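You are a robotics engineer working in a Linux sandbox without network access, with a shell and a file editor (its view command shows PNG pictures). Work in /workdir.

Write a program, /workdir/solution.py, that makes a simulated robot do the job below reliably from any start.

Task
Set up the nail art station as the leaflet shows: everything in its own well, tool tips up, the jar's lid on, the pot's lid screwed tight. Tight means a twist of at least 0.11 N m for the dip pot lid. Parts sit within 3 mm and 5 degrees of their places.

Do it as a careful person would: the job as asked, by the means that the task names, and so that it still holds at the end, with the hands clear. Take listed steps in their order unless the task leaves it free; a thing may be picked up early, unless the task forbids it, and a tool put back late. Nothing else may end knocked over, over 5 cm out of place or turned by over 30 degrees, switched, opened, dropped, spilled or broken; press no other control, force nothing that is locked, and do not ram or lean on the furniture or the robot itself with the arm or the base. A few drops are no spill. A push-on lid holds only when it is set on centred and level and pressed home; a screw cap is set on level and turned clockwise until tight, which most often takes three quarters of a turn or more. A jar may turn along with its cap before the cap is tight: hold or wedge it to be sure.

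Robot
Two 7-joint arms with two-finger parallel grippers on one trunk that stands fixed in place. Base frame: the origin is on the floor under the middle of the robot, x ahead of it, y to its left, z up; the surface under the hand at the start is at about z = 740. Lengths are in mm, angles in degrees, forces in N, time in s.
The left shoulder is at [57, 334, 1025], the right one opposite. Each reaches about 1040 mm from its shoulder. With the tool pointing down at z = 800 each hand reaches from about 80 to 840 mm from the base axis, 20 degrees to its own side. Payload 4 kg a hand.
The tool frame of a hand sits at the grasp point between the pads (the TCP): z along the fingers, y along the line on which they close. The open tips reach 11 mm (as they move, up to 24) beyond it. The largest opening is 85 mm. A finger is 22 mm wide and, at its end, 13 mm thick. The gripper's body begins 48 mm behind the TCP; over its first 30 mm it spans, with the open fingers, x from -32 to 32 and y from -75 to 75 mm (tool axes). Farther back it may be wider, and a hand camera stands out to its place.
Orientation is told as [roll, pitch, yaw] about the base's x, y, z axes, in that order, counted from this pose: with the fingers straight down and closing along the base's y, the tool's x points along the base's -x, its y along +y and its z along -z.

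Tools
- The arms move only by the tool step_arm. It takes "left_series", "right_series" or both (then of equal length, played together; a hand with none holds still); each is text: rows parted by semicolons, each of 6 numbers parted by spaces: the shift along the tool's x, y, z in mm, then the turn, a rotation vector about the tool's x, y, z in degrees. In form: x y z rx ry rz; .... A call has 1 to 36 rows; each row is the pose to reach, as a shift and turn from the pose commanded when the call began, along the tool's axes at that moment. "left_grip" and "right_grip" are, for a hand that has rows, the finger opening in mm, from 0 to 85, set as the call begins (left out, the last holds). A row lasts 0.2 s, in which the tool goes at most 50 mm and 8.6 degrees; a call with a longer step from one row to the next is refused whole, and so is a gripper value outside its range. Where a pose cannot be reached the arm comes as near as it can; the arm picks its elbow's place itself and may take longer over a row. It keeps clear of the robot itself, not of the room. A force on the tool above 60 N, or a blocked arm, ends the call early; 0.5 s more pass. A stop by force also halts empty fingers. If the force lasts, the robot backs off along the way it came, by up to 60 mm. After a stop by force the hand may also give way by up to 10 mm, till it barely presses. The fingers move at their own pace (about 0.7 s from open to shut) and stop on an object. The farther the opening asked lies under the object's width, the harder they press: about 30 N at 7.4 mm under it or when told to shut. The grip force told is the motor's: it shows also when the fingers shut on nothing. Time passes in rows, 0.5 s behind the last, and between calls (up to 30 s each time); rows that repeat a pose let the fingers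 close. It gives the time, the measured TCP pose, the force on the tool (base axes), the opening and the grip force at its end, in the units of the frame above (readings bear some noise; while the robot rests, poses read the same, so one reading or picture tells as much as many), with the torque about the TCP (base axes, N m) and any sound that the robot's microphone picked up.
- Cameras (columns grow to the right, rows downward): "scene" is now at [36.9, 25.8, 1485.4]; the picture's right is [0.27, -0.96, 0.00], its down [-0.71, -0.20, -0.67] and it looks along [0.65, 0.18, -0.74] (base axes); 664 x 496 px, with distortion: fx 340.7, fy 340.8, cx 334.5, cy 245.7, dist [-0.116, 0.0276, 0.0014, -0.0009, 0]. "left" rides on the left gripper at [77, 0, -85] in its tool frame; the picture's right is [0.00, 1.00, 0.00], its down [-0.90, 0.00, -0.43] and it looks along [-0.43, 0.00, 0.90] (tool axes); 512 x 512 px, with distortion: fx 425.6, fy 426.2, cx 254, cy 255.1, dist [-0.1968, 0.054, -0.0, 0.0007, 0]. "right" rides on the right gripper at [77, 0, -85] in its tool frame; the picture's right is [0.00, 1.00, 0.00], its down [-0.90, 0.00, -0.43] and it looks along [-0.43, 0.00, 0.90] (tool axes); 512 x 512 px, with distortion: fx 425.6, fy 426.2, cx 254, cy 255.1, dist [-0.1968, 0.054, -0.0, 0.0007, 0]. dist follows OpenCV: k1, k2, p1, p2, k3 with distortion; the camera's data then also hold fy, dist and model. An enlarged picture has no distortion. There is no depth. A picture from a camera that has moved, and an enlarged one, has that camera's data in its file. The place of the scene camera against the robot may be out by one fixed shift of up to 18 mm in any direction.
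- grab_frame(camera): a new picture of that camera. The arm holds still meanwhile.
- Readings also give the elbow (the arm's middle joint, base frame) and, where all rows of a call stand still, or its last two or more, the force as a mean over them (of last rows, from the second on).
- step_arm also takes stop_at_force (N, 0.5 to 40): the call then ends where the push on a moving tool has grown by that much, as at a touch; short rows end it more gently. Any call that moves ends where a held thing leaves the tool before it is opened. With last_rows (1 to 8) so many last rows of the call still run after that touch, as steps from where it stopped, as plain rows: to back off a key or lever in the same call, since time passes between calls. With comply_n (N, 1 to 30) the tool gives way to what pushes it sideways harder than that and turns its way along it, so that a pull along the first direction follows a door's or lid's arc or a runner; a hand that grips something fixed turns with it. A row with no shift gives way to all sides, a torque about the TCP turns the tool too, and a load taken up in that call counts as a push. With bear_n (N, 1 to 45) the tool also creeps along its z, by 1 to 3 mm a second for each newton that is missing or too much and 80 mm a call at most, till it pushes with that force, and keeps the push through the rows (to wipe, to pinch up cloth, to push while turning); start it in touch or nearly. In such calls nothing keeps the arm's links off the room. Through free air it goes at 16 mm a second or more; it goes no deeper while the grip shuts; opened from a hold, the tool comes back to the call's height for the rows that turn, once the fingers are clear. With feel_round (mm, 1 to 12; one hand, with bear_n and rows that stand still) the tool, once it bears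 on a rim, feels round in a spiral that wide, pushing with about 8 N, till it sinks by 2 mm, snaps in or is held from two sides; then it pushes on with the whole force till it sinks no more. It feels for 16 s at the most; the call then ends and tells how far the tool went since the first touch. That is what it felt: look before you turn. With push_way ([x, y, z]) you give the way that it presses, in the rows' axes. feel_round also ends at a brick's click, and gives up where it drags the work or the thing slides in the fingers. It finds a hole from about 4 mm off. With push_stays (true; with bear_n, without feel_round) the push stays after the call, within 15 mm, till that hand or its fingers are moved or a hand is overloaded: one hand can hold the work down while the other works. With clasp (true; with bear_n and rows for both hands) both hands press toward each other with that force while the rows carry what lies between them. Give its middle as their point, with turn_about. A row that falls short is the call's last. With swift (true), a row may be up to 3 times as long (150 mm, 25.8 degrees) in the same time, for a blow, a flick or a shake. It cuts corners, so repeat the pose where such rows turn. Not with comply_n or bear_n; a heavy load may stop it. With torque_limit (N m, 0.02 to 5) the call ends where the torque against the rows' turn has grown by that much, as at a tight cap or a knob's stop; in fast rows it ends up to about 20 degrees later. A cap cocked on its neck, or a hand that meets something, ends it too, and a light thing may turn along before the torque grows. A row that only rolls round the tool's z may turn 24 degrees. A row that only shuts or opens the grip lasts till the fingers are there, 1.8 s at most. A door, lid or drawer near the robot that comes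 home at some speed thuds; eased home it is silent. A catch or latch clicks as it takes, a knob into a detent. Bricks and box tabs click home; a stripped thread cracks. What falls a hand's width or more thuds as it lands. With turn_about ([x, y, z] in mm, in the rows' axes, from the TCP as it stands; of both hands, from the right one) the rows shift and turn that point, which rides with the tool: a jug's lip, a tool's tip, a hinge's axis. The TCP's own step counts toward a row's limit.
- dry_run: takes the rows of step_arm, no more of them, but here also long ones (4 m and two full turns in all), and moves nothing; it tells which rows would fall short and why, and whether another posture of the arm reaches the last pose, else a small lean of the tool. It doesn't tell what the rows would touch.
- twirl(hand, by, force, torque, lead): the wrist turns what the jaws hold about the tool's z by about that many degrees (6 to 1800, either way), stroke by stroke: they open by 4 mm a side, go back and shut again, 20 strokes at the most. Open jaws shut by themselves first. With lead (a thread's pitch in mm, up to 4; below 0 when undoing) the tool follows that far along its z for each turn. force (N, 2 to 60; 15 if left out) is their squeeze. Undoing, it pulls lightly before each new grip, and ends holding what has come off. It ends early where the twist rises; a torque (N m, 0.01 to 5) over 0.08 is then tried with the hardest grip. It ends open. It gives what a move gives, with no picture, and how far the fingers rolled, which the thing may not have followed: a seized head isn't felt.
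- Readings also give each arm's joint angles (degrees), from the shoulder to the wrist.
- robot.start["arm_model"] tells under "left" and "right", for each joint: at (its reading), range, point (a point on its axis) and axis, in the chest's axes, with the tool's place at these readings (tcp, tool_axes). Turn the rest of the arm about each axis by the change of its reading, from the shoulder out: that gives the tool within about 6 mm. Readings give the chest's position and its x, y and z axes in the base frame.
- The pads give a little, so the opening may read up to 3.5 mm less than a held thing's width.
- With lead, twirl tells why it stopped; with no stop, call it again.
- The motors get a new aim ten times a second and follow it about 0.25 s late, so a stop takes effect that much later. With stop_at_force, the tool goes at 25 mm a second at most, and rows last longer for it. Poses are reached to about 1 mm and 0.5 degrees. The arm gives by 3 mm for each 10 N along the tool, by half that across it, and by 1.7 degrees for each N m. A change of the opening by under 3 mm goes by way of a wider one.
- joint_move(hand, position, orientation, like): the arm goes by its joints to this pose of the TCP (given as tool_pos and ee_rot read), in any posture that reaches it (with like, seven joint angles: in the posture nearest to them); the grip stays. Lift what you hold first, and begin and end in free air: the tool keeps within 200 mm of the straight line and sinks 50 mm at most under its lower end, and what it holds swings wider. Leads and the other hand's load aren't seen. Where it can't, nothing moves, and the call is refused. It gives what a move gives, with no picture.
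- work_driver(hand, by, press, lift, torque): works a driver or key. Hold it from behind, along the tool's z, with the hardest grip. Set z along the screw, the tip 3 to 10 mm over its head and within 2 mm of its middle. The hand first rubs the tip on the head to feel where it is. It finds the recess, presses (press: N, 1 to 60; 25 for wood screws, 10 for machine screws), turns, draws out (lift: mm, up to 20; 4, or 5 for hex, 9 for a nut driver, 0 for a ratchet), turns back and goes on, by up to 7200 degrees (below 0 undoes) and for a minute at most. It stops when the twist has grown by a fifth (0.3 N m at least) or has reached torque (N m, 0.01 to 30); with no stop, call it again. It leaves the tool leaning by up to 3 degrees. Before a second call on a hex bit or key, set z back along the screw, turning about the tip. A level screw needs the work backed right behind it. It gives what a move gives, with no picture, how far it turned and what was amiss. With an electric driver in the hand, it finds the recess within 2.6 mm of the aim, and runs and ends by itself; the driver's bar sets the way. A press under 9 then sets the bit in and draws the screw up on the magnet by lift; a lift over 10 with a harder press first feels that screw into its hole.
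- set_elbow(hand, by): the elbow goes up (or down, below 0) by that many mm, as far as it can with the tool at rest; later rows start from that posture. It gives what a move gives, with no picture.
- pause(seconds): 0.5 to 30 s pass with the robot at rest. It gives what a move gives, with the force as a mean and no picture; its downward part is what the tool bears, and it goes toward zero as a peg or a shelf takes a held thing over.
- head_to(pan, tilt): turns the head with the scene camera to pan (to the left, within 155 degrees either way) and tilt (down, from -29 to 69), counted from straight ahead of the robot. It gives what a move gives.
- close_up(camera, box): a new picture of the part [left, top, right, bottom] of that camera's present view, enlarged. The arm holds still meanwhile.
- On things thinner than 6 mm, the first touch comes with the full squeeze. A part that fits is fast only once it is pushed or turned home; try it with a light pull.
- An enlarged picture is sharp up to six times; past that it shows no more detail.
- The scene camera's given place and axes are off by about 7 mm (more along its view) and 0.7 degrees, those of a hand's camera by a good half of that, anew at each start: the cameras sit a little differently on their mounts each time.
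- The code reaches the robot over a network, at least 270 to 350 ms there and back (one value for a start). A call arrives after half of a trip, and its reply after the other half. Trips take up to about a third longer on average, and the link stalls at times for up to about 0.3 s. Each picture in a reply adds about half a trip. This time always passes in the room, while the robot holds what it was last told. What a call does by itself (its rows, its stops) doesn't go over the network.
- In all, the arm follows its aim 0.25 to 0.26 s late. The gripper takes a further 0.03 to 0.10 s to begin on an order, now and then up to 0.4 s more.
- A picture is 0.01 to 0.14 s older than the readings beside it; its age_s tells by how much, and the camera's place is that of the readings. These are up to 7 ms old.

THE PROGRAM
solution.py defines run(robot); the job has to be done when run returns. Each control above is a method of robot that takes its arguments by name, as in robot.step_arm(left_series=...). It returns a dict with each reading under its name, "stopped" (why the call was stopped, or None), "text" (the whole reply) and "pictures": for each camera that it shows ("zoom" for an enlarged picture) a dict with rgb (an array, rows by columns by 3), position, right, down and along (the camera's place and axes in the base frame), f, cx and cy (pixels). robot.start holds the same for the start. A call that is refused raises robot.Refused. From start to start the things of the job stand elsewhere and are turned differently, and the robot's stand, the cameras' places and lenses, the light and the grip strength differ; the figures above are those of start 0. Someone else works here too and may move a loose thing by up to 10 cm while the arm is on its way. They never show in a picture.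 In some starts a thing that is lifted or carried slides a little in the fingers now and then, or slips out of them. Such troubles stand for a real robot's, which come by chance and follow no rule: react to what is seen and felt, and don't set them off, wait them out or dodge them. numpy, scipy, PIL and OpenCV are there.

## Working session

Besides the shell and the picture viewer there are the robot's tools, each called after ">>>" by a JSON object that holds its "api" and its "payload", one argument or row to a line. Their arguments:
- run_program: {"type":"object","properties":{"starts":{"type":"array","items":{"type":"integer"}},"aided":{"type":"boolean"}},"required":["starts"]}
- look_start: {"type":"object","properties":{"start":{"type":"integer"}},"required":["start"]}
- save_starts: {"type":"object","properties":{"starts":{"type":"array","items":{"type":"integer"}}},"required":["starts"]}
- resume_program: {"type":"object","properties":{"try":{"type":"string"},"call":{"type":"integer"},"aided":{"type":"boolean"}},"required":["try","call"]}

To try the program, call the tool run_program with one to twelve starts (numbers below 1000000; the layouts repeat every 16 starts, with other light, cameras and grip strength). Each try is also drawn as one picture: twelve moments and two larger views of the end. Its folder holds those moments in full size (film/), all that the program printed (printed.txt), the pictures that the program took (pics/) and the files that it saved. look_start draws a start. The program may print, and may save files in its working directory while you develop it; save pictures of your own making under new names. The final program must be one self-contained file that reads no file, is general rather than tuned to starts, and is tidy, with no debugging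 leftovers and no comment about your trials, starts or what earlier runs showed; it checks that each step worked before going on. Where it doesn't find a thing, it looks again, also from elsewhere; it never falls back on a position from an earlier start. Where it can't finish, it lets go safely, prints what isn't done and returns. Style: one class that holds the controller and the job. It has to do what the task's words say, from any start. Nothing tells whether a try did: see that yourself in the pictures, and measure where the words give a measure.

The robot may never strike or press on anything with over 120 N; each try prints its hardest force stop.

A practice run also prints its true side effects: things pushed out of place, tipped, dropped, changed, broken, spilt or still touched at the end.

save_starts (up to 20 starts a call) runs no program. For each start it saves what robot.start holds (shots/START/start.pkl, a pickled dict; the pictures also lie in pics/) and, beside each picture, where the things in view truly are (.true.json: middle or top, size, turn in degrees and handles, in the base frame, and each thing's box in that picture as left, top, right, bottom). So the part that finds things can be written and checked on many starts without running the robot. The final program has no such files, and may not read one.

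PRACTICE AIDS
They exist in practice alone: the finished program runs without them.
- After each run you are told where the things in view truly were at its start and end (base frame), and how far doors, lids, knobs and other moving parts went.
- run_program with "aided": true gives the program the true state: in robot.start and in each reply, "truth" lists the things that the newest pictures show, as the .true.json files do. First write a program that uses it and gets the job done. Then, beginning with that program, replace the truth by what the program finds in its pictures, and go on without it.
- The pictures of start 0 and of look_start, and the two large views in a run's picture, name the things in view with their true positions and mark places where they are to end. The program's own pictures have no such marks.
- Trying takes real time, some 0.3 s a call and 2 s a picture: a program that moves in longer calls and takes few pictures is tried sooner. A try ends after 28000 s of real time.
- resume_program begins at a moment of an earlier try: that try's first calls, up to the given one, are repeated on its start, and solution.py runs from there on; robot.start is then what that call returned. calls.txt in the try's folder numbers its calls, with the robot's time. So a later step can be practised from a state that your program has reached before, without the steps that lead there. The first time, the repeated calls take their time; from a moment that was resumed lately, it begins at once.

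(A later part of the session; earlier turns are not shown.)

```bash
cd /workdir/dev; cat p3_vision.py p4_hand.py
```

```text
# ------------------------------------------------------------------------------------ vision

# Hue with its spread, saturation range, and brightness range counted in the desk's brightness.
COLOURS = {
    "wood": (26, 13, 0.30, 0.80, 0.7, 99), "beech": (36, 18, 0.00, 0.68, 1.3, 99),
    "teal": (166, 20, 0.28, 1.00, 0.0, 99), "purple": (282, 42, 0.17, 0.75, 0.0, 99),
    "pink": (333, 16, 0.22, 0.80, 0.8, 99), "orange": (25, 12, 0.72, 1.00, 0.6, 99),
    "green": (128, 24, 0.38, 1.00, 0.0, 99), "brown": (14, 26, 0.30, 1.00, 0.0, 1.5),
    "cream": (40, 25, 0.00, 0.42, 1.3, 99), "white": (40, 180, 0.00, 0.28, 1.4, 99),
    "black": (40, 180, 0.00, 0.60, 0.0, 1.0), "red": (352, 14, 0.50, 1.00, 0.6, 99),
    "blue": (221, 16, 0.42, 1.00, 0.5, 99), "yellow": (52, 11, 0.36, 1.00, 1.0, 99),
    "steel": (40, 180, 0.00, 0.32, 1.2, 99), "paper": (50, 24, 0.06, 0.26, 0.85, 99),
    "desk": (40, 180, 0.00, 0.26, 0.0, 99),
}


def make_view(picture, pose):
    """A picture with its lens and its camera's pose, balanced so that the desk is grey."""
    rgb = cv2.GaussianBlur(picture["rgb"].astype(np.float32), (0, 0), 0.7)
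    top, low = rgb.max(2), rgb.min(2)
    grey = (top - low < 0.27 * top) & (top > 28) & (top < 170)
    desk = np.median(rgb[grey], axis=0) if grey.sum() > 500 else np.full(3, 70.0)
    gain = 1 + (desk.mean() / desk - 1) * ramp(top, 255, 215)[..., None]
    return SimpleNamespace(
        rgb=rgb, hsv=cv2.cvtColor((rgb * gain).astype(np.float32), cv2.COLOR_RGB2HSV), pose=pose,
        level=desk.mean(), focal=np.array([picture["f"], picture.get("fy", picture["f"])]),
        centre=np.array([picture["cx"], picture["cy"]]), size=np.array(rgb.shape[1::-1]),
        lens=np.array(picture.get("dist", np.zeros(5))), likeness={}, blockers=[])


def camera_pose(picture):
    pose = shift(*picture["position"])
    axes = np.stack([picture["right"], picture["down"], picture["along"]], 1)
    pose[:3, :3] = Rotation.from_matrix(axes).as_matrix()
    return pose


def project(view, points, pose=None):
    pose = view.pose if pose is None else pose
    local = (points - pose[:3, 3]) @ pose[:3, :3]
    depth = np.maximum(local[..., 2], 1.0)
    x, y = np.clip(local[..., 0] / depth, -2, 2), np.clip(local[..., 1] / depth, -2, 2)
    k1, k2, p1, p2, k3 = view.lens
    r = x * x + y * y
    gain = 1 + r * (k1 + r * (k2 + r * k3))
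    bent = np.stack([x * gain + 2 * p1 * x * y + p2 * (r + 2 * x * x),
                     y * gain + 2 * p2 * x * y + p1 * (r + 2 * y * y)], -1)
    return bent * view.focal + view.centre


def pixels_per_mm(view, point):
    return view.focal[0] / max((point - view.pose[:3, 3]) @ view.pose[:3, 2], 50.0)


def in_picture(view, pixels, margin=2.0):
    return ((pixels >= margin) & (pixels <= view.size - 1 - margin)).all(-1)


def sample(image, pixels):
    """The image at these pixels, and nought outside it."""
    flat = pixels.reshape(-1, 2).astype(np.float32)
    padded = np.vstack([flat, np.zeros((1024 - len(flat) % 1024, 2), np.float32)])
    values = cv2.remap(image, padded.reshape(-1, 1024, 2), None, cv2.INTER_LINEAR)
    return values.reshape(len(padded), -1)[:len(flat)].reshape(pixels.shape[:-1] + image.shape[2:])


def likeness(view, colour):
    """How much each pixel looks like the colour, from 0 to 1."""
    if colour not in view.likeness:
        hue, spread, pale, deep, dark, bright = COLOURS[colour]
        h, s, v = cv2.split(view.hsv)
        glare = ramp(v, 180, 215)       # bright colours pale and drift
        tint = ramp(abs(wrap(h - hue)) - 12 * glare, spread + 10, spread)
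        shade = ramp(v / view.level, dark - 0.25, dark) * ramp(v / view.level, bright + 0.5, bright)
        depth = ramp(s, deep + 0.12, deep)
        if pale:
            depth *= ramp(s * (1 + 0.5 * glare), max(pale - 0.12, pale / 2), pale)
        else:
            tint = np.maximum(tint, ramp(s, 0.2, 0.1))
        view.likeness[colour] = (tint * shade * depth).astype(np.float32)
    return view.likeness[colour]


def hidden(eye, points, blockers):
    """Which points lie behind or in one of the blockers: (solid, pose, added thickness)."""
    covered = np.zeros(len(points), bool)
    for body, pose, margin in blockers:
        back = inv(pose)
        start = apply(back, eye)
        rays = apply(back, points) - start
        nearest = np.clip(rays @ (body.middle - start) / (rays * rays).sum(1), 0, 1)
        near = norm(start + nearest[:, None] * rays - body.middle, axis=1) < body.reach + margin + 1
        if near.any():
            outside = body.planes[:, :3] @ start + body.planes[:, 3] - margin
            slope = rays[near] @ body.planes[:, :3].T
            crossing = -outside / np.where(abs(slope) < 1e-9, 1e-9, slope)
            enter = np.where(slope < 0, crossing, 0).max(1)
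            leave = np.where(slope >= 0, crossing, 1).min(1)
            covered[near] |= np.maximum(enter, 0) < np.minimum(leave, 1)
    return covered


def outline(view, model, pose, blockers=()):
    """Points on the edges that a part shows at this pose, with their normals in the picture."""
    eye = view.pose[:3, 3]
    loops = []
    for index, body in enumerate(model.solids):
        if body.colour is None:
            continue
        local = apply(inv(view.pose) @ pose, body.corners)
        flat = (local[:, :2] / np.maximum(local[:, 2:], 1.0)).astype(np.float32)
        order = cv2.convexHull(flat, clockwise=False, returnPoints=False).ravel()
        loops.append((index, body.corners[order]))
    loops += [(-1, rim) for rim in model.rims]
    pitch = max(model.radius, model.height / 2) ** 0.5 / 2.6
    points, tangents, owners = [], [], []
    for index, loop in loops:
        sides = np.roll(loop, -1, 0) - loop
        ends = np.cumsum(norm(sides, axis=1))
        count = max(int(ends[-1] / pitch), 12)
        marks = (np.arange(count) + 0.5) * ends[-1] / count
        which = np.searchsorted(ends, marks)
        way = sides[which] / norm(sides[which], axis=1)[:, None]
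        points.append(loop[which] + sides[which] - way * (ends[which] - marks)[:, None])
        tangents.append(way)
        owners.append(np.full(count, index))
    points, tangents, owners = np.vstack(points), np.vstack(tangents), np.concatenate(owners)
    world = apply(pose, points)
    pixels = project(view, world)
    along = project(view, apply(pose, points + 0.1 * tangents)) - pixels
    normals = np.c_[along[:, 1], -along[:, 0]] / (norm(along, axis=1)[:, None] + 1e-9)
    facing = ~hidden(eye, world, [(body, pose, -0.25) for body in model.solids])
    shown = facing & ~hidden(eye, world, [*view.blockers, *blockers])
    return SimpleNamespace(points=points[shown], normals=normals[shown], owners=owners[shown],
                           whole=max(facing.sum(), 1))


def contrast(one, other):
    return norm(one - other, axis=-1) / ((one + other).mean(-1) + 40)


def scores(view, model, edges, world, inset):
    """For sets of edge points: how well the colours fit, and how much contrast the edges have."""
    pixels = project(view, world)
    inner, outer = pixels - inset * edges.normals, pixels + inset * edges.normals
    seen = in_picture(view, pixels, inset)
    change = ramp(contrast(sample(view.rgb, inner), sample(view.rgb, outer)), 0.02, 0.22) * seen
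    coloured, weight = 0.0, 1e-6
    for index, body in enumerate(model.solids):
        own = edges.owners == index
        if own.any():
            like = likeness(view, body.colour)
            fit = sample(like, inner[:, own]) * change[:, own]
            if body.colour != "black":
                fit *= 1 - 0.5 * sample(like, outer[:, own])
            share = (2.0 if index == 0 else 0.3 if body.colour == "black" else 1.0)
            coloured = coloured + share * fit.mean(1)
            weight += share
    return coloured / weight + np.zeros(len(world)), change.sum(1) / max(len(edges.points), 1)


def measure(view, edges, pose, reach):
    """The nearest clear edge in the picture across each edge point, within so many pixels."""
    pixels = project(view, apply(pose, edges.points))
    pitch = 0.5 if reach < 8 else 1.0
    offsets = np.arange(-reach - 3 * pitch, reach + 3.1 * pitch, pitch)
    line = pixels[:, None] + edges.normals[:, None] * offsets[:, None]
    profile = sample(view.rgb, line)
    slope = norm(profile[:, 4:] - profile[:, :-4], axis=-1)
    strength = contrast(profile[:, 4:], profile[:, :-4])[:, 1:-1]
    peak = (slope[:, 1:-1] >= slope[:, :-2]) & (slope[:, 1:-1] > slope[:, 2:])
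    merit = peak * np.minimum(strength, 0.5) * np.exp(-0.5 * (offsets[3:-3] / reach) ** 2)
    best, row = merit.argmax(1), np.arange(len(pixels))
    left, middle, right = (slope[row, best + k] for k in range(3))
    offset = offsets[3:-3][best] + pitch * 0.5 * (left - right) / (left - 2 * middle + right - 1e-6)
    weight = peak[row, best] * ramp(strength[row, best], 0.025, 0.14) * in_picture(view, line).all(1)
    offset = np.where(weight > 0, offset, 0.0)
    return SimpleNamespace(view=view, points=edges.points, normals=edges.normals, weight=weight,
                           pixels=pixels + edges.normals * offset[:, None], offset=offset)


def misfit(marks, pose, camera=None):
    """By how many pixels the edges of a part at this pose miss the measured ones."""
    pixels = project(marks.view, apply(pose, marks.points), camera)
    return ((pixels - marks.pixels) * marks.normals).sum(1)


def solve(residuals, weight, start, spread, scale, rounds=3):
    """Robust least squares, each unknown drawn to nought according to its spread."""
    unknowns = np.array(start, float)
    pull = 1 / np.asarray(spread, float) ** 2
    for _ in range(rounds):
        error = residuals(unknowns)
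        slopes = np.stack([residuals(unknowns + nudge) - error
                           for nudge in 0.01 * np.eye(len(unknowns))], 1) / 0.01
        weighted = slopes.T * (weight / (1 + (error / scale) ** 2) / (2 * scale) ** 2)
        unknowns -= np.linalg.solve(weighted @ slopes + np.diag(pull),
                                    weighted @ error + pull * unknowns)
    return unknowns


def refine(views, model, posed, spread, reach, blockers=()):
    """Fits a part's edges to the pictures from so many mm off.  posed(unknowns) gives its pose."""
    unknowns = np.zeros(len(spread))
    pose = posed(unknowns)
    for share, least in ((1.0, 3.5), (0.7, 3.0), (0.45, 2.5), (0.25, 2.0), (0.1, 2.0)):
        shown = [(view, outline(view, model, pose, blockers)) for view in views]
        shown = [(view, edges) for view, edges in shown
                 if in_picture(view, project(view, apply(pose, edges.points))).sum() >= 12]
        if not shown:
            return SimpleNamespace(pose=pose, score=0.0, support=0.0)
        pixels = [max(share * reach * pixels_per_mm(view, pose[:3, 3]), least) for view, _ in shown]
        marks = [measure(view, edges, pose, far) for (view, edges), far in zip(shown, pixels)]
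        unknowns = solve(lambda u: np.concatenate([misfit(some, posed(u)) for some in marks]),
                         np.concatenate([some.weight for some in marks]), unknowns, spread,
                         max(max(pixels) / 5, 0.45), rounds=2)
        pose = posed(unknowns)
    colour, support, share = np.transpose([grade(model, edges, some, pose)
                                           for (_, edges), some in zip(shown, marks)])
    colour, support = (np.average(values, weights=share) for values in (colour, support))
    enough = ramp(share.max(), 0.08, 0.3)
    return SimpleNamespace(pose=pose, score=np.sqrt(support * colour) * enough, support=support * enough)


def grade(model, edges, marks, pose):
    """How well a fit's colours and edges agree with the picture, and how much of it shows: 0 to 1."""
    view, world = marks.view, apply(pose, edges.points)
    seen = max(in_picture(view, project(view, world)).sum(), 1)
    scale = pixels_per_mm(view, world.mean(0))
    close = ramp(abs(misfit(marks, pose)), max(1.6, 0.8 * scale), max(0.8, 0.4 * scale))
    colour = scores(view, model, edges, world[None], max(1.8, 1.3 * scale))[0][0] * len(world) / seen
    return min(colour, 1.0), (marks.weight * close).sum() / seen, seen / edges.whole


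def about_middle(model, pose, vector):
    """The pose shifted, and turned about the part's middle, along the axes of its frame of reference."""
    middle = apply(pose, [0, 0, model.height / 2])
    return shift(*middle) @ step(vector) @ shift(*-middle) @ pose


def refine_level(views, model, pose, blockers=(), reach=5.0, rise=0.01):
    """Fits a part that rests on something level, whose height is known to within rise."""
    return refine(views, model, lambda u: about_middle(model, pose, [*u[:3], 0, 0, u[3]]),
                  [2 * reach, 2 * reach, rise, 10], reach, blockers)


def refine_freely(views, model, pose, blockers=(), reach=4.0, tilt=5.0):
    return refine(views, model, lambda u: about_middle(model, pose, u),
                  [2 * reach] * 3 + [tilt] * 3, reach, blockers)


def search(view, model, attitudes, spots, blockers=(), keep=4):
    """The likeliest poses of a part, from these attitudes (poses over the origin) at these spots."""
    body = model.solids[0]
    present = cv2.blur(likeness(view, body.colour), (5, 5))
    spots = spots[in_picture(view, project(view, spots), -60)]
    eye, guesses = view.pose[:3, 3], []
    for attitude in attitudes:
        middle = apply(attitude, body.middle)
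        spokes = apply(attitude, body.corners[::len(body.corners) // 7]) - middle
        probes = middle + np.vstack([0.4 * spokes, 0.88 * spokes])
        likely = spots[sample(present, project(view, spots[:, None] + probes)).mean(1) > 0.2]
        tiles = np.round(likely[:, :2] / (0.2 * (eye[2] - middle[2])))
        for tile in np.unique(tiles, axis=0):
            group = likely[(tiles == tile).all(1)]
            edges = outline(view, model, shift(*group.mean(0)) @ attitude)
            if len(edges.points) < 0.25 * edges.whole:
                continue
            thin = slice(None, None, max(len(edges.points) // int(1.5 * model.radius + 20), 1))
            edges = SimpleNamespace(points=edges.points[thin], normals=edges.normals[thin],
                                    owners=edges.owners[thin])
            inset = max(2.5 * pixels_per_mm(view, group.mean(0) + middle), 2.0)
            colour, edge = scores(view, model, edges, group[:, None] + apply(attitude, edges.points), inset)
            total = colour * (0.5 + edge)
            guesses += [(total[k], shift(*group[k]) @ attitude) for k in np.argsort(-total)[:6]]
    chosen = []
    for _, pose in sorted(guesses, key=lambda guess: -guess[0]):
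        gaps = (vector_of(inv(other) @ pose) for other in chosen)
        if len(chosen) < keep and all(norm(apart[:3]) > 12 or norm(apart[3:]) > 20 for apart in gaps):
            if not hidden(eye, apply(pose, body.corners[::5]), blockers).mean() > 0.8:
                chosen.append(pose)
    return chosen


def plan_of(views, colour, spots):
    """How much each spot shows the colour in any of the pictures."""
    return np.max([sample(likeness(view, colour), project(view, spots)) for view in views], axis=0)


def desk_spots(views, height):
    """Spots that are on the desk, well away from its edges."""
    spots = sheet(WORK_AREA, 5, height)
    plan = (cv2.blur(plan_of(views, "desk", spots), (5, 5)) > 0.7).astype(np.uint8)
    plan = cv2.dilate(np.pad(plan, 30), np.ones((21, 21)))
    plan = cv2.erode(plan, np.ones((39, 39)))[30:-30, 30:-30]
    return spots[::4, ::4][plan[::4, ::4] > 0]


def stencil(views, colour, spots, inner, outer, keep=3, yaws=range(0, 180, 4)):
    """Level poses at which a box of this colour shows within an outer box that lacks it.

    The spots are a square grid; a box is given by its least and greatest x and y.
    """
    plan = plan_of(views, colour, spots)
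    pitch = spots[1, 0, 0] - spots[0, 0, 0]
    half = int(norm(np.abs(outer).reshape(2, 2).max(1)) / pitch) + 1
    offsets = np.moveaxis(np.mgrid[-half:half + 1, -half:half + 1], 0, -1) * pitch
    best, turns = np.zeros(plan.shape), np.zeros(plan.shape)
    for yaw in yaws:
        x, y = np.moveaxis(offsets @ turn(z=yaw)[:2, :2], -1, 0)
        inside, around = (ramp(np.min([x - a, b - x, y - c, d - y], axis=0), -pitch / 2, pitch / 2)
                          for a, b, c, d in (inner, outer))
        kernel = inside / inside.sum() - (around - inside) / (around - inside).sum()
        answer = cv2.filter2D(plan, -1, kernel.astype(np.float32), borderType=cv2.BORDER_CONSTANT)
        best, turns = np.maximum(best, answer), np.where(answer > best, yaw, turns)
    poses = []
    while len(poses) < keep and best.max() > 0.15:
        cell = np.unravel_index(best.argmax(), best.shape)
        poses.append(shift(*spots[cell]) @ turn(z=turns[cell]))
        best[norm(spots - spots[cell], axis=-1) < 0.4 * (inner[1] - inner[0])] = 0
    return poses


def sheet(area, pitch, height):
    """A square grid of spots over an area, which is given by its least and greatest x and y."""
    lines = np.arange(*area[:2], pitch), np.arange(*area[2:], pitch), [height]
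    return np.stack(np.meshgrid(*lines, indexing="ij"), -1)[:, :, 0].astype(float)


def lying(model, pose):
    """A part on its side along the pose's x, the middle of its main body over the pose's origin."""
    return pose @ shift(-model.solids[0].middle[2], 0, model.girth / 2) @ turn(y=90) @ turn(z=90)


def find_upright(views, model, area, height, blockers):
    """Fits of a part that stands at this height in the area."""
    attitudes = [turn(z=yaw) for yaw in ((0, 30, 60) if model.square else (0,))]
    spots = sheet(area, 3.5, height).reshape(-1, 3)
    return [refine_level(views, model, pose, blockers)
            for view in views for pose in search(view, model, attitudes, spots, blockers)]


def find_lying(views, model, area, height, blockers):
    """Fits of a part that lies on its side at about this height in the area."""
    box = np.array([-1, 1, 0, 0]) * model.solids[0].middle[2] + np.array([0, 0, -1, 1]) * model.girth / 2
    spots = sheet(area, 2.0, height + model.girth / 2)
    poses = stencil(views, model.solids[0].colour, spots, box, box + [-10, 10, -7, 7])
    return [refine_level(views, model, lying(model, pose @ shift(z=-model.girth / 2) @ turn(z=yaw)),
                         blockers, reach=6.0) for pose in poses for yaw in (0, 180)]


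def best_of(fits):
    return max(fits, key=lambda fit: fit.score, default=SimpleNamespace(pose=None, score=0.0, support=0.0))


def dots_turn(view, pose):
    """How far the saucer's orange and blue dots are turned from where this pose has them, or None."""
    floor = grid(15, 0.5) + [0, 0, 5.5]
    red, _, blue = sample(view.rgb, project(view, apply(pose, floor))).T
    warmth = (red - blue) / (red + blue + 10)
    warmth -= np.median(warmth)
    orange, cyan = (np.median(floor[np.argsort(way * warmth)[:24]], axis=0) for way in (-1, 1))
    if abs(norm(cyan - orange) - 16.8) > 3:
        return None
    return bearing(cyan - orange) + 30.5


def label_votes(view, pose, blockers):
    """For each side of the pot: above nought where the picture shows its label, below where not."""
    votes, eye = np.zeros(4), view.pose[:3, 3]
    patch = np.array([(x, -25.5, z) for x in np.linspace(-11, 11, 6) for z in np.linspace(21, 36, 5)])
    for side in range(4):
        face = pose @ turn(z=90 * side)
        points = apply(face, patch)
        pixels = project(view, points)
        shown = in_picture(view, pixels) & ~hidden(eye, points, [*view.blockers, *blockers])
        facing = np.cos(np.radians(angle_between(eye - points.mean(0), -face[:3, 1])))
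        if shown.mean() > 0.5:
            bare = sample(likeness(view, "teal"), pixels[shown]).mean()
            votes[side] = (1 - 2 * bare) * ramp(facing, 0.15, 0.45)
    return votes


# ---------------------------------------------------------------------------- hands and arms

SIDES = {"left": 1, "right": -1}
OTHER = {"left": "right", "right": "left"}
DOWN = np.diag([-1.0, 1.0, -1.0, 1.0])
MOUNT = shift(77, 0, -85) @ turn(y=-25.5) @ turn(z=90)      # a hand camera's pose by the drawing
UPPER_ARM, FOREARM, WRIST = 421.0, 314.0, 310.0


def hand_pose(point, yaw, lean=0.0):
    """Fingers down, or leaning so that they point away from the camera's side."""
    return shift(*point) @ turn(z=yaw) @ turn(y=-lean) @ DOWN


def fingertip(width):
    """How far the fingertips reach beyond the grasp point at this opening."""
    return np.sqrt(57.5 ** 2 - (width / 2 - 5.5) ** 2) - 33


@lru_cache
def hand_solids(width):
    """The hand's bodies at this opening; the four of the fingers come first."""
    tip, half = fingertip(width), width / 2
    pad = (11, [(half, tip), (half + 9, tip), (half + 14, tip - 12), (half + 14, tip - 38), (half, tip - 38)])
    links = (19, [(half + 1, tip - 40), (half + 17, tip - 28), (half + 32, tip - 50), (66, -72), (8, -80)])
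    fingers = [solid(None, [(x, side * y, z) for x in (-depth, depth) for y, z in profile])
               for depth, profile in (pad, links) for side in (-1, 1)]
    return [*fingers, solid(None, rectangle(-48, 32, 45), rectangle(-78, 38, 68), rectangle(-100, 40, 68)),
            solid(None, rectangle(-68, 32, 48, (64, 0)), rectangle(-130, 36, 48, (68, 0))),
            solid(None, ring(-100, 50)[::5], ring(-WRIST - 45, 50)[::5])]


def posture(shoulder, pose):
    """For an arm with its elbow up: how far it is stretched, and its wrist's bend and roll.

    The roll runs from 0 to 360 between the last joint's stops.
    """
    span = apply(pose, [0, 0, -WRIST]) - shoulder
    stretch = norm(span)
    along = span / stretch
    rising = UP - along * along[2]
    near = (UPPER_ARM ** 2 - FOREARM ** 2 + stretch ** 2) / (2 * stretch)
    forearm = span - near * along - np.sqrt(max(UPPER_ARM ** 2 - near ** 2, 0)) * rising / norm(rising)
    pivot = np.cross(forearm, pose[:3, 2]) @ pose[:3, :3]
    return stretch, angle_between(forearm, pose[:3, 2]), np.degrees(np.arctan2(-pivot[0], pivot[1])) % 360


def strain(shoulder, pose):
    """How awkward a pose is for an arm: infinite where it is out of reach."""
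    stretch, bend, roll = posture(shoulder, pose)
    from_trunk = norm(apply(pose, [0, 0, -WRIST])[:2])
    if not (280 < stretch < 715 and 12 < bend < 108 and 25 < roll < 335 and from_trunk > 250):
        return np.inf
    return (8 * ((roll - 180) / 120) ** 2 + max(stretch - 680, 0) / 4 + max(330 - stretch, 0) / 4
            + max(25 - bend, 0))


def attitude_of(pose):
    """A hand's yaw, pitch and roll, counted from fingers down."""
    return Rotation.from_matrix((pose @ DOWN)[:3, :3]).as_euler("ZYX", degrees=True)


def between(start, end, count, extra=0.0):
    """So many poses on the way from start to end, with an extra turn about the vertical."""
    first = attitude_of(start)
    change = wrap(attitude_of(end) - first) + [extra, 0, 0]
    poses = []
    for share in np.arange(1, count + 1) / count:
        pose = shift(*(start[:3, 3] + share * (end[:3, 3] - start[:3, 3])))
        pose[:3, :3] = Rotation.from_euler("ZYX", first + share * change, degrees=True).as_matrix()
        poses.append(pose @ DOWN)
    return poses


def line(start, end, pace=40.0, extra=0.0):
    """The rows from start to end, none longer than pace."""
    swing = norm(wrap(attitude_of(end) - attitude_of(start)) + [extra, 0, 0])
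    count = max(norm(end[:3, 3] - start[:3, 3]) / pace, swing / 7.5, 1)
    return between(start, end, int(np.ceil(count)), extra)
```

```bash
cd /workdir/dev; sed -n 1,400p p5_robot.py
```

```text
# ---------------------------------------------------------------------------------- the robot

SEEN = 0.5          # the least score at which a part counts as found
LEANS = (0, 15, -15, 30, -30, 45, -45)


class Setback(Exception):
    """A step did not work out."""


class Station:
    """The controller and the job."""

    def __init__(self, robot):
        self.robot = robot
        self.readings = dict(robot.start)
        chest, arms = np.array(robot.start["chest position"]), robot.start["arm_model"]
        self.shoulders = {hand: chest + arms[hand]["point"][1] for hand in SIDES}
        self.mounts = dict.fromkeys(SIDES, MOUNT)
        self.scene_error = np.eye(4)
        self.desk = DESK
        self.organiser = None
        self.leaflets = []
        self.rest = None
        self.ground = None      # spots that are safely on the desk
        self.places = {}        # where each part was last seen
        self.held = {}          # for a hand that holds a part: its name and its pose in the hand
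        self.done = set()

    # ------------------------------------------------------------------------------ readings

    def call(self, control, **arguments):
        reply = getattr(self.robot, control)(**arguments)
        self.readings.update(reply)
        return reply["stopped"]

    def tool(self, hand):
        pose = shift(*self.readings[f"{hand}_tool_pos"])
        pose[:3, :3] = Rotation.from_euler("xyz", self.readings[f"{hand}_ee_rot"], degrees=True).as_matrix()
        return pose @ DOWN

    def width(self, hand):
        return self.readings[f"{hand}_width"]

    def bodies(self, width):
        return hand_solids(int(np.clip(round(width), 0, 85)))

    def load(self, hand):
        """The pose of the part that a hand holds."""
        return self.tool(hand) @ self.held[hand][1]

    # ----------------------------------------------------------------------- what stands where

    def parts_but(self, names):
        return [(PARTS[name], pose) for name, pose in self.places.items() if name not in names]

    def obstacles(self, *names):
        """Points on all that stands on the desk, but for these parts."""
        things = [(ORGANISER, self.organiser), *((LEAFLET, pose) for pose in self.leaflets)]
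        if self.rest is not None and not set(names) & set(TOOLS):
            things.append((REST, self.rest))
        return np.vstack([apply(pose, model.skin) for model, pose in things + self.parts_but(names)])

    def blockers(self, *names):
        """What may hide a thing from a camera, but for the things named."""
        things = self.parts_but(names)
        things += [(PARTS[name], self.load(hand)) for hand, (name, *_) in self.held.items() if name not in names]
        if "organiser" not in names:
            things.append((ORGANISER, self.organiser))
        return [(body, pose, 1.5) for model, pose in things for body in model.solids]

    def target(self, name):
        """Where the leaflet puts a part."""
        if name in LIDS:
            vessel, height = LIDS[name]
            return self.places[vessel] @ shift(z=height)
        x, y, _, depth = WELLS[name]
        return self.organiser @ shift(x, y, TOP - depth)

    def vacant(self, name, pose):
        """Whether a part could be here, given what else is."""
        middle = apply(pose, PARTS[name].solids[0].middle)
        for leaflet in self.leaflets:
            x, y, _ = apply(inv(leaflet), middle)
            if abs(x) < 210 and y > 0:
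                return False
        others = [(ORGANISER, self.organiser), *self.parts_but([name])]
        return all(gap(model.solids, where, middle[None]) > 3 for model, where in others)

    # -------------------------------------------------------------------------------- moving

    def play(self, hand, poses, grip=None, **options):
        """Moves a hand through these poses, and tells why it stopped early if it did."""
        if grip is not None:
            options[f"{hand}_grip"] = float(np.clip(grip, 0, 85))
        for first in range(0, len(poses), 22):
            back = inv(self.tool(hand))
            rows = (" ".join(f"{value:.2f}" for value in vector_of(back @ pose)) for pose in poses[first:first + 22])
            stopped = self.call("step_arm", **{f"{hand}_series": ";".join(rows)}, **options)
            self.check_hold(hand)
            if stopped:
                return stopped
        return None

    def check_hold(self, hand):
        if hand in self.held and self.width(hand) < self.held[hand][2] - 4:
            raise Setback("it slipped out of the fingers")

    def move(self, hand, goal, grip=None, pace=40.0):
        """Moves a hand straight to a pose through free air."""
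        stopped = self.play(hand, line(self.tool(hand), goal, pace), grip)
        if stopped:
            raise Setback(stopped)

    def settle(self, hand, goal, within=0.8):
        """Moves a hand straight to a pose and corrects what it falls short by."""
        for _ in range(4):
            error = vector_of(inv(self.tool(hand)) @ goal)
            if norm(error[:3]) < within and norm(error[3:]) < 0.5 * within + 0.2:
                return
            self.move(hand, goal, pace=20.0)
        if norm((self.tool(hand) - goal)[:3, 3]) > within + 2.5:
            raise Setback("the arm fell short")

    def feel(self, hand, goal, force, pace):
        """Moves a hand straight to a pose until it touches something; tells whether it did."""
        return self.play(hand, line(self.tool(hand), goal, pace), stop_at_force=force) is not None

    def grip(self, hand, width):
        self.play(hand, [self.tool(hand)], grip=width)

    def moving_bodies(self, hand, width):
        """A hand's bodies and those of its load, each with its pose in the hand."""
        groups = [(self.bodies(width), np.eye(4))]
        if hand in self.held:
            groups.append((PARTS[self.held[hand][0]].solids, self.held[hand][1]))
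        return groups

    def travel(self, hand, goal, grip=None):
        """Takes a hand to a pose by rising, crossing over everything, and coming down."""
        start = self.tool(hand)
        roll = 180 - SIDES[hand] * self.readings[f"{hand}_joint angles"][6]
        for pose in [start, *between(start, goal, 24)]:
            roll += wrap(posture(self.shoulders[hand], pose)[2] - roll)
        extra = -360 * (roll // 360)
        groups = self.moving_bodies(hand, max(self.width(hand), grip or 0))
        corners = np.vstack([apply(inside, body.corners) for bodies, inside in groups for body in bodies])
        hang = max(-(corners @ pose[2, :3]).min() for pose in [start, *between(start, goal, 8, extra)])
        points = np.zeros((0, 3)) if self.organiser is None else self.obstacles()
        for height in self.desk + hang + np.arange(92, 300, 15):
            top, over = (shift(z=max(height - pose[2, 3], 0)) @ pose for pose in (start, goal))
            if all(gap(bodies, pose @ inside, points) > 12
                   for pose in line(top, over, 20, extra) for bodies, inside in groups):
                break
        rows = line(top, over, 40, extra)
        if top[2, 3] > start[2, 3] + 1:
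            rows = line(start, top, 20) + [top] + rows
        stopped = self.play(hand, rows, grip)
        if stopped:
            raise Setback(stopped)
        self.settle(hand, goal, within=3.0)

    def park(self, hand):
        """Takes an empty hand out of the other's way and out of the head's view."""
        goal = hand_pose([380, 540 * SIDES[hand], self.desk + 320], 180)
        if norm((self.tool(hand) - goal)[:3, 3]) > 20:
            self.travel(hand, goal)

    def reach_out(self, hand, goal, grip=None):
        self.park(OTHER[hand])
        self.travel(hand, goal, grip)

    # -------------------------------------------------------------------------------- seeing

    def look(self, hand):
        picture = self.robot.grab_frame(camera=hand)["pictures"][hand]
        view = make_view(picture, self.tool(hand) @ self.mounts[hand])
        view.blockers = [(body, self.tool(hand), 1.5) for body in self.bodies(self.width(hand))[:4]]
        view.blockers += [(body, self.tool(OTHER[hand]), 3.0) for body in self.bodies(self.width(OTHER[hand]))]
        return view

    def survey(self):
        """Three enlarged pictures of the desk from the head, with the arms out of the way."""
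        for hand in SIDES:
            self.park(hand)
        self.call("head_to", pan=3, tilt=55)
        lens, views = self.robot.start["pictures"]["scene"], []
        for column in (-1, 0, 1):
            box = np.array([column - 1, -0.78, column + 1, 0.78]) * 0.45 * lens["f"] + [lens["cx"], lens["cy"]] * 2
            box = np.clip(box, 0, [*lens["rgb"].shape[1::-1]] * 2).astype(int).tolist()
            picture = self.robot.close_up(camera="scene", box=box)["pictures"]["zoom"]
            views.append(make_view(picture, self.scene_error @ camera_pose(picture)))
        return views

    def find_organiser(self, views):
        box, blockers, fits = np.array([-150, 150, -80, 80]), self.blockers("organiser"), []
        for rough in stencil(views, "wood", sheet(WORK_AREA, 5, self.desk + TOP), box, box + [-30, 30, -30, 30]):
            view = min(views, key=lambda view: norm(project(view, rough[:3, 3]) - view.size / 2))
            attitudes = [turn(z=bearing(rough[:, 0]) + yaw) for yaw in (-2, 0, 2, 178, 180, 182)]
            for pose in search(view, ORGANISER, attitudes, grid(24, 3) + rough[:3, 3] - TOP * UP, keep=3):
                fits.append(refine_level([view], ORGANISER, pose, blockers, reach=4, rise=3))
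        fit = best_of(fits)
        if fit.score < SEEN:
            raise Setback("the organiser was not found")
        self.organiser = shift(z=self.desk - fit.pose[2, 3]) @ fit.pose
        return fit.pose

    def find_leaflets(self, views):
        area = (apply(self.organiser, ORGANISER.corners)[:, 0].max(), 1000, -540, 900)
        poses = stencil(views, "paper", sheet(area, 4, self.desk), (-210, 210, 0, 36), (-240, 240, -24, 36),
                        keep=4, yaws=range(-120, -59, 3))
        self.leaflets = []
        for fit in sorted((refine_level(views, LEAFLET, pose, reach=12) for pose in poses), key=lambda fit: -fit.score):
            if fit.score > 0.4 and all(abs(apply(inv(other), fit.pose[:3, 3])[0]) > 380 for other in self.leaflets):
                self.leaflets.append(fit.pose)

    def find(self, views, name, area=WORK_AREA):
        """The best fit of a part as it normally rests in this area."""
        model, blockers = PARTS[name], self.blockers(name)
        if name in TOOLS:
            fits = find_lying(views, model, area, self.desk + 14, blockers)
        else:
            fits = find_upright(views, model, area, self.desk, blockers)
        return best_of(fit for fit in fits if self.vacant(name, fit.pose))

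    def find_parts(self, views):
        """Finds the parts that are not yet in place; the most telling ones go first."""
        names = ("jar", "pot", "pot lid", "amber", "jade", "cocoa", *TOOLS, "ivory", "saucer", "jar lid")
        for name in names:
            if name not in self.done:
                self.places.pop(name, None)
        for name in names:
            if name not in self.done:
                fit = self.find(views, name)
                if fit.score > SEEN - 0.05:
                    self.places[name] = fit.pose

    def vantage(self, hand, point, azimuth, height, out):
        """A pose from which a hand's camera, so high and so far out to that side, sees the point."""
        eye = point + apply(turn(z=azimuth), [out, 0, height])
        points, options = self.obstacles(), []
        for lean, swing in product((0, 15, 30, -15, -30), (0, -20, 20, -45, 45, -90, 90)):
            pose = hand_pose([0, 0, 0], azimuth + 180 + swing, lean)
            pose = shift(*(eye - apply(pose, MOUNT[:3, 3]))) @ pose
            askew = angle_between(point - eye, (pose @ MOUNT @ turn(x=6))[:3, 2])
            if askew < 20 and gap(self.bodies(85), pose, points) > 25:
                options.append((strain(self.shoulders[hand], pose) + askew, pose))
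        cost, pose = min(options, key=lambda option: option[0], default=(np.inf, None))
        return pose if cost < np.inf else None

    def sight_organiser(self, view, reach=4.0):
        """Follows the organiser, and what stands in it, in a hand camera's picture."""
        blockers = self.blockers("organiser")
        fit = refine_level([view], ORGANISER, self.organiser, blockers, reach)
        if fit.support < 0.55:
            attitudes = [turn(z=bearing(self.organiser[:, 0]) + yaw) for yaw in (-4, 0, 4)]
            poses = search(view, ORGANISER, attitudes, self.organiser[:3, 3] + grid(45, 3), keep=3)
            fit = max([fit, *(refine_level([view], ORGANISER, pose, blockers, rise=5) for pose in poses)],
                      key=lambda fit: fit.support)
        if fit.support < 0.45:
            raise Setback("the organiser is not where it was")
        return fit.pose

    def calibrate(self, hand):
        """Finds how a camera sits on its hand, from views of the organiser from all round."""
        middle = apply(self.organiser, [0, 0, TOP])
        towards = self.shoulders[hand] - middle
        point, sights = middle + 40 * towards * [1, 1, 0] / norm(towards), []
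        for azimuth, height, out in ((-110, 250, 120), (-45, 300, 60), (0, 260, 30), (45, 230, 150), (110, 270, 110)):
            pose = self.vantage(hand, point, bearing(-towards) + SIDES[hand] * azimuth, height, out)
            if pose is not None:
                self.reach_out(hand, pose, grip=85)
                view = self.look(hand)
                fit = refine_freely([view], ORGANISER, self.sight_organiser(view, 8), reach=3, tilt=2)
                sights.append((self.tool(hand), inv(view.pose) @ fit.pose))
        if len(sights) < 3:
            raise Setback("the organiser cannot be seen from enough sides")
        guess = shift(*self.organiser[:2, 3], self.desk) @ turn(z=bearing(self.organiser[:, 0]))

        def placed(unknowns):
            return shift(*unknowns[6:9]) @ guess @ turn(z=unknowns[9])

        def errors(unknowns):
            return np.concatenate([vector_of(inv(placed(unknowns)) @ tool @ MOUNT @ step(unknowns[:6]) @ seen)
                                   * [1, 1, 1, 3, 3, 3] for tool, seen in sights])

        spread, unknowns = [6, 6, 8, 0.7, 0.7, 0.7, 50, 50, 0.7, 5], np.zeros(10)
        for scale in (20, 4, 1, 0.4):
            unknowns = solve(errors, 1.0, unknowns, spread, scale)
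        if np.sort(abs(errors(unknowns)))[-3] > 2.5:
            raise Setback("the views of the organiser disagree")
        self.mounts[hand], self.organiser = MOUNT @ step(unknowns[:6]), placed(unknowns)

    def get_ready(self):
        views = self.survey()
        seen = self.find_organiser(views)
        self.find_leaflets(views)
        heights = []
        for hand in SIDES:
            self.calibrate(hand)
            heights.append(self.organiser[2, 3])
        self.desk = self.organiser[2, 3] = np.mean(heights)
        error = self.organiser @ inv(refine_freely(views, ORGANISER, seen, tilt=0.3).pose)
        self.scene_error = error @ self.scene_error
        for view in views:
            view.pose = error @ view.pose
        self.find_leaflets(views)
        self.find_parts(views)
        tools = [self.places[name] for name in TOOLS if name in self.places]
        if tools:
            x, y, _ = np.mean([apply(pose, [0, 0, 55]) for pose in tools], axis=0)
            self.rest = shift(x, y, self.desk) @ turn(z=bearing(tools[0][:, 2]))
        self.ground = desk_spots(views, self.desk)

    def sight(self, views, name):
        """Finds a part in a hand camera's pictures, where it last was or else near by."""
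        model, last = PARTS[name], self.places[name]
        fit = refine_level(views, model, last, self.blockers(name), rise=5 if name in TOOLS else 0.01)
        for reach in (20, 140):
            if fit.score < SEEN + 0.15:
                x, y, _ = apply(last, model.solids[0].middle)
                reach += 60 * (name in TOOLS)
                fit = best_of([fit, self.find(views, name, (x - reach, x + reach, y - reach, y + reach))])
        if fit.score < SEEN:
            del self.places[name]
            raise Setback("it is not where it was")
        self.places[name] = fit.pose
        return norm((fit.pose - last)[:3, 3])

    def sight_neighbours(self, view, name):
        for other, pose in self.places.items():
            if other != name and other not in self.done and norm((pose - self.places[name])[:2, 3]) < 170:
                fit = refine_level([view], PARTS[other], pose, self.blockers(other), reach=7)
                if fit.score > SEEN + 0.1:
                    self.places[other] = fit.pose

    def read_turn(self, hand, name, view):
        """Finds which way the saucer's dots or the pot's label face."""
        if name == "saucer":
            by = dots_turn(view, self.places[name])
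            if by is None:
                raise Setback("its dots were not seen")
            self.places[name] = self.places[name] @ turn(z=by)
        if name == "pot":
            votes = label_votes(view, self.places[name], self.blockers(name))
            sides = sorted(range(4), key=lambda side: (self.places[name] @ turn(z=90 * side))[0, 1], reverse=True)
            for side in sides:
                if votes.max() > 0.6 or np.sort(votes)[-2] < -0.6 or votes[side] < -0.6:
                    continue
                facing = bearing(self.places[name][:, 0]) + 90 * side - 90
                middle = apply(self.places[name], [0, 0, 30])
                poses = (self.vantage(hand, middle, facing + aside, 210, 130) for aside in (0, 35, -35))
                pose = next((pose for pose in poses if pose is not None), None)
                if pose is not None:
                    self.travel(hand, pose)
                    view = self.look(hand)
                    if self.sight([view], name) > 5:
                        raise Setback("it was moved")
                    votes += label_votes(view, self.places[name], self.blockers(name))
            self.places[name] = self.places[name] @ turn(z=90 * votes.argmax())

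    def sight_load(self, hand, view):
        """Finds how a part sits in the fingers, which it may have slid in."""
        name, inside, width = self.held[hand]
        model, tool, blockers = PARTS[name], self.tool(hand), self.blockers(name)
        pads = shift(z=fingertip(width) - 10)

        def fit_from(first, spread, reach):
            return refine([view], model, lambda u: tool @ pads @ step(first + u) @ inv(pads) @ inside,
                          spread, reach, blockers)

        fit = fit_from(np.zeros(6), [2, 1, 0.01, 0.01, 0.01, 1], 2.0)
        slid = max((fit_from(np.array([0, 0, out, 0, swing, 0]), [3, 0.5, 3, 0.3, 5, 1], 3.0)
                    for out, swing in ((0, 0), (5, 0), (10, 0), (2, 9), (2, -9))), key=lambda fit: fit.support)
        if slid.support > fit.support + 0.12:
            fit = slid
        if fit.support > 0.35:
            self.held[hand] = name, inv(tool) @ fit.pose, width

    # ------------------------------------------------------------------------------ planning

    def cost_of(self, hand, pose, width, points, clear=3.0):
        """How awkward and cramped a pose near the desk is, and the way up from it."""
        shoulder = self.shoulders[hand]
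        cost = strain(shoulder, pose) + 0.3 * strain(shoulder, shift(z=85) @ pose)
        if cost == np.inf:
            return cost
        room = gap(self.bodies(width), pose, points)
        return cost + 3 * max(14 - room, 0) if room > clear else np.inf

    def top_grasp(self, name, yaw, lean=0.0):
        """The hand's pose in a part's frame when it grips the part from its upper end."""
        model, sine = PARTS[name], abs(np.sin(np.radians(lean)))
        height = max(model.tips + 8, 2.5 + 8 * np.cos(np.radians(lean)) + 11 * sine)
        return hand_pose([0, 0, height], yaw, lean) @ shift(z=8 - fingertip(model.width))

    def side_grasp(self, name, pose, yaw):
        """The hand's pose in the frame of a lying part when it grips across the part."""
        model = PARTS[name]
        point = apply(pose, [0, 0, model.waist])
```

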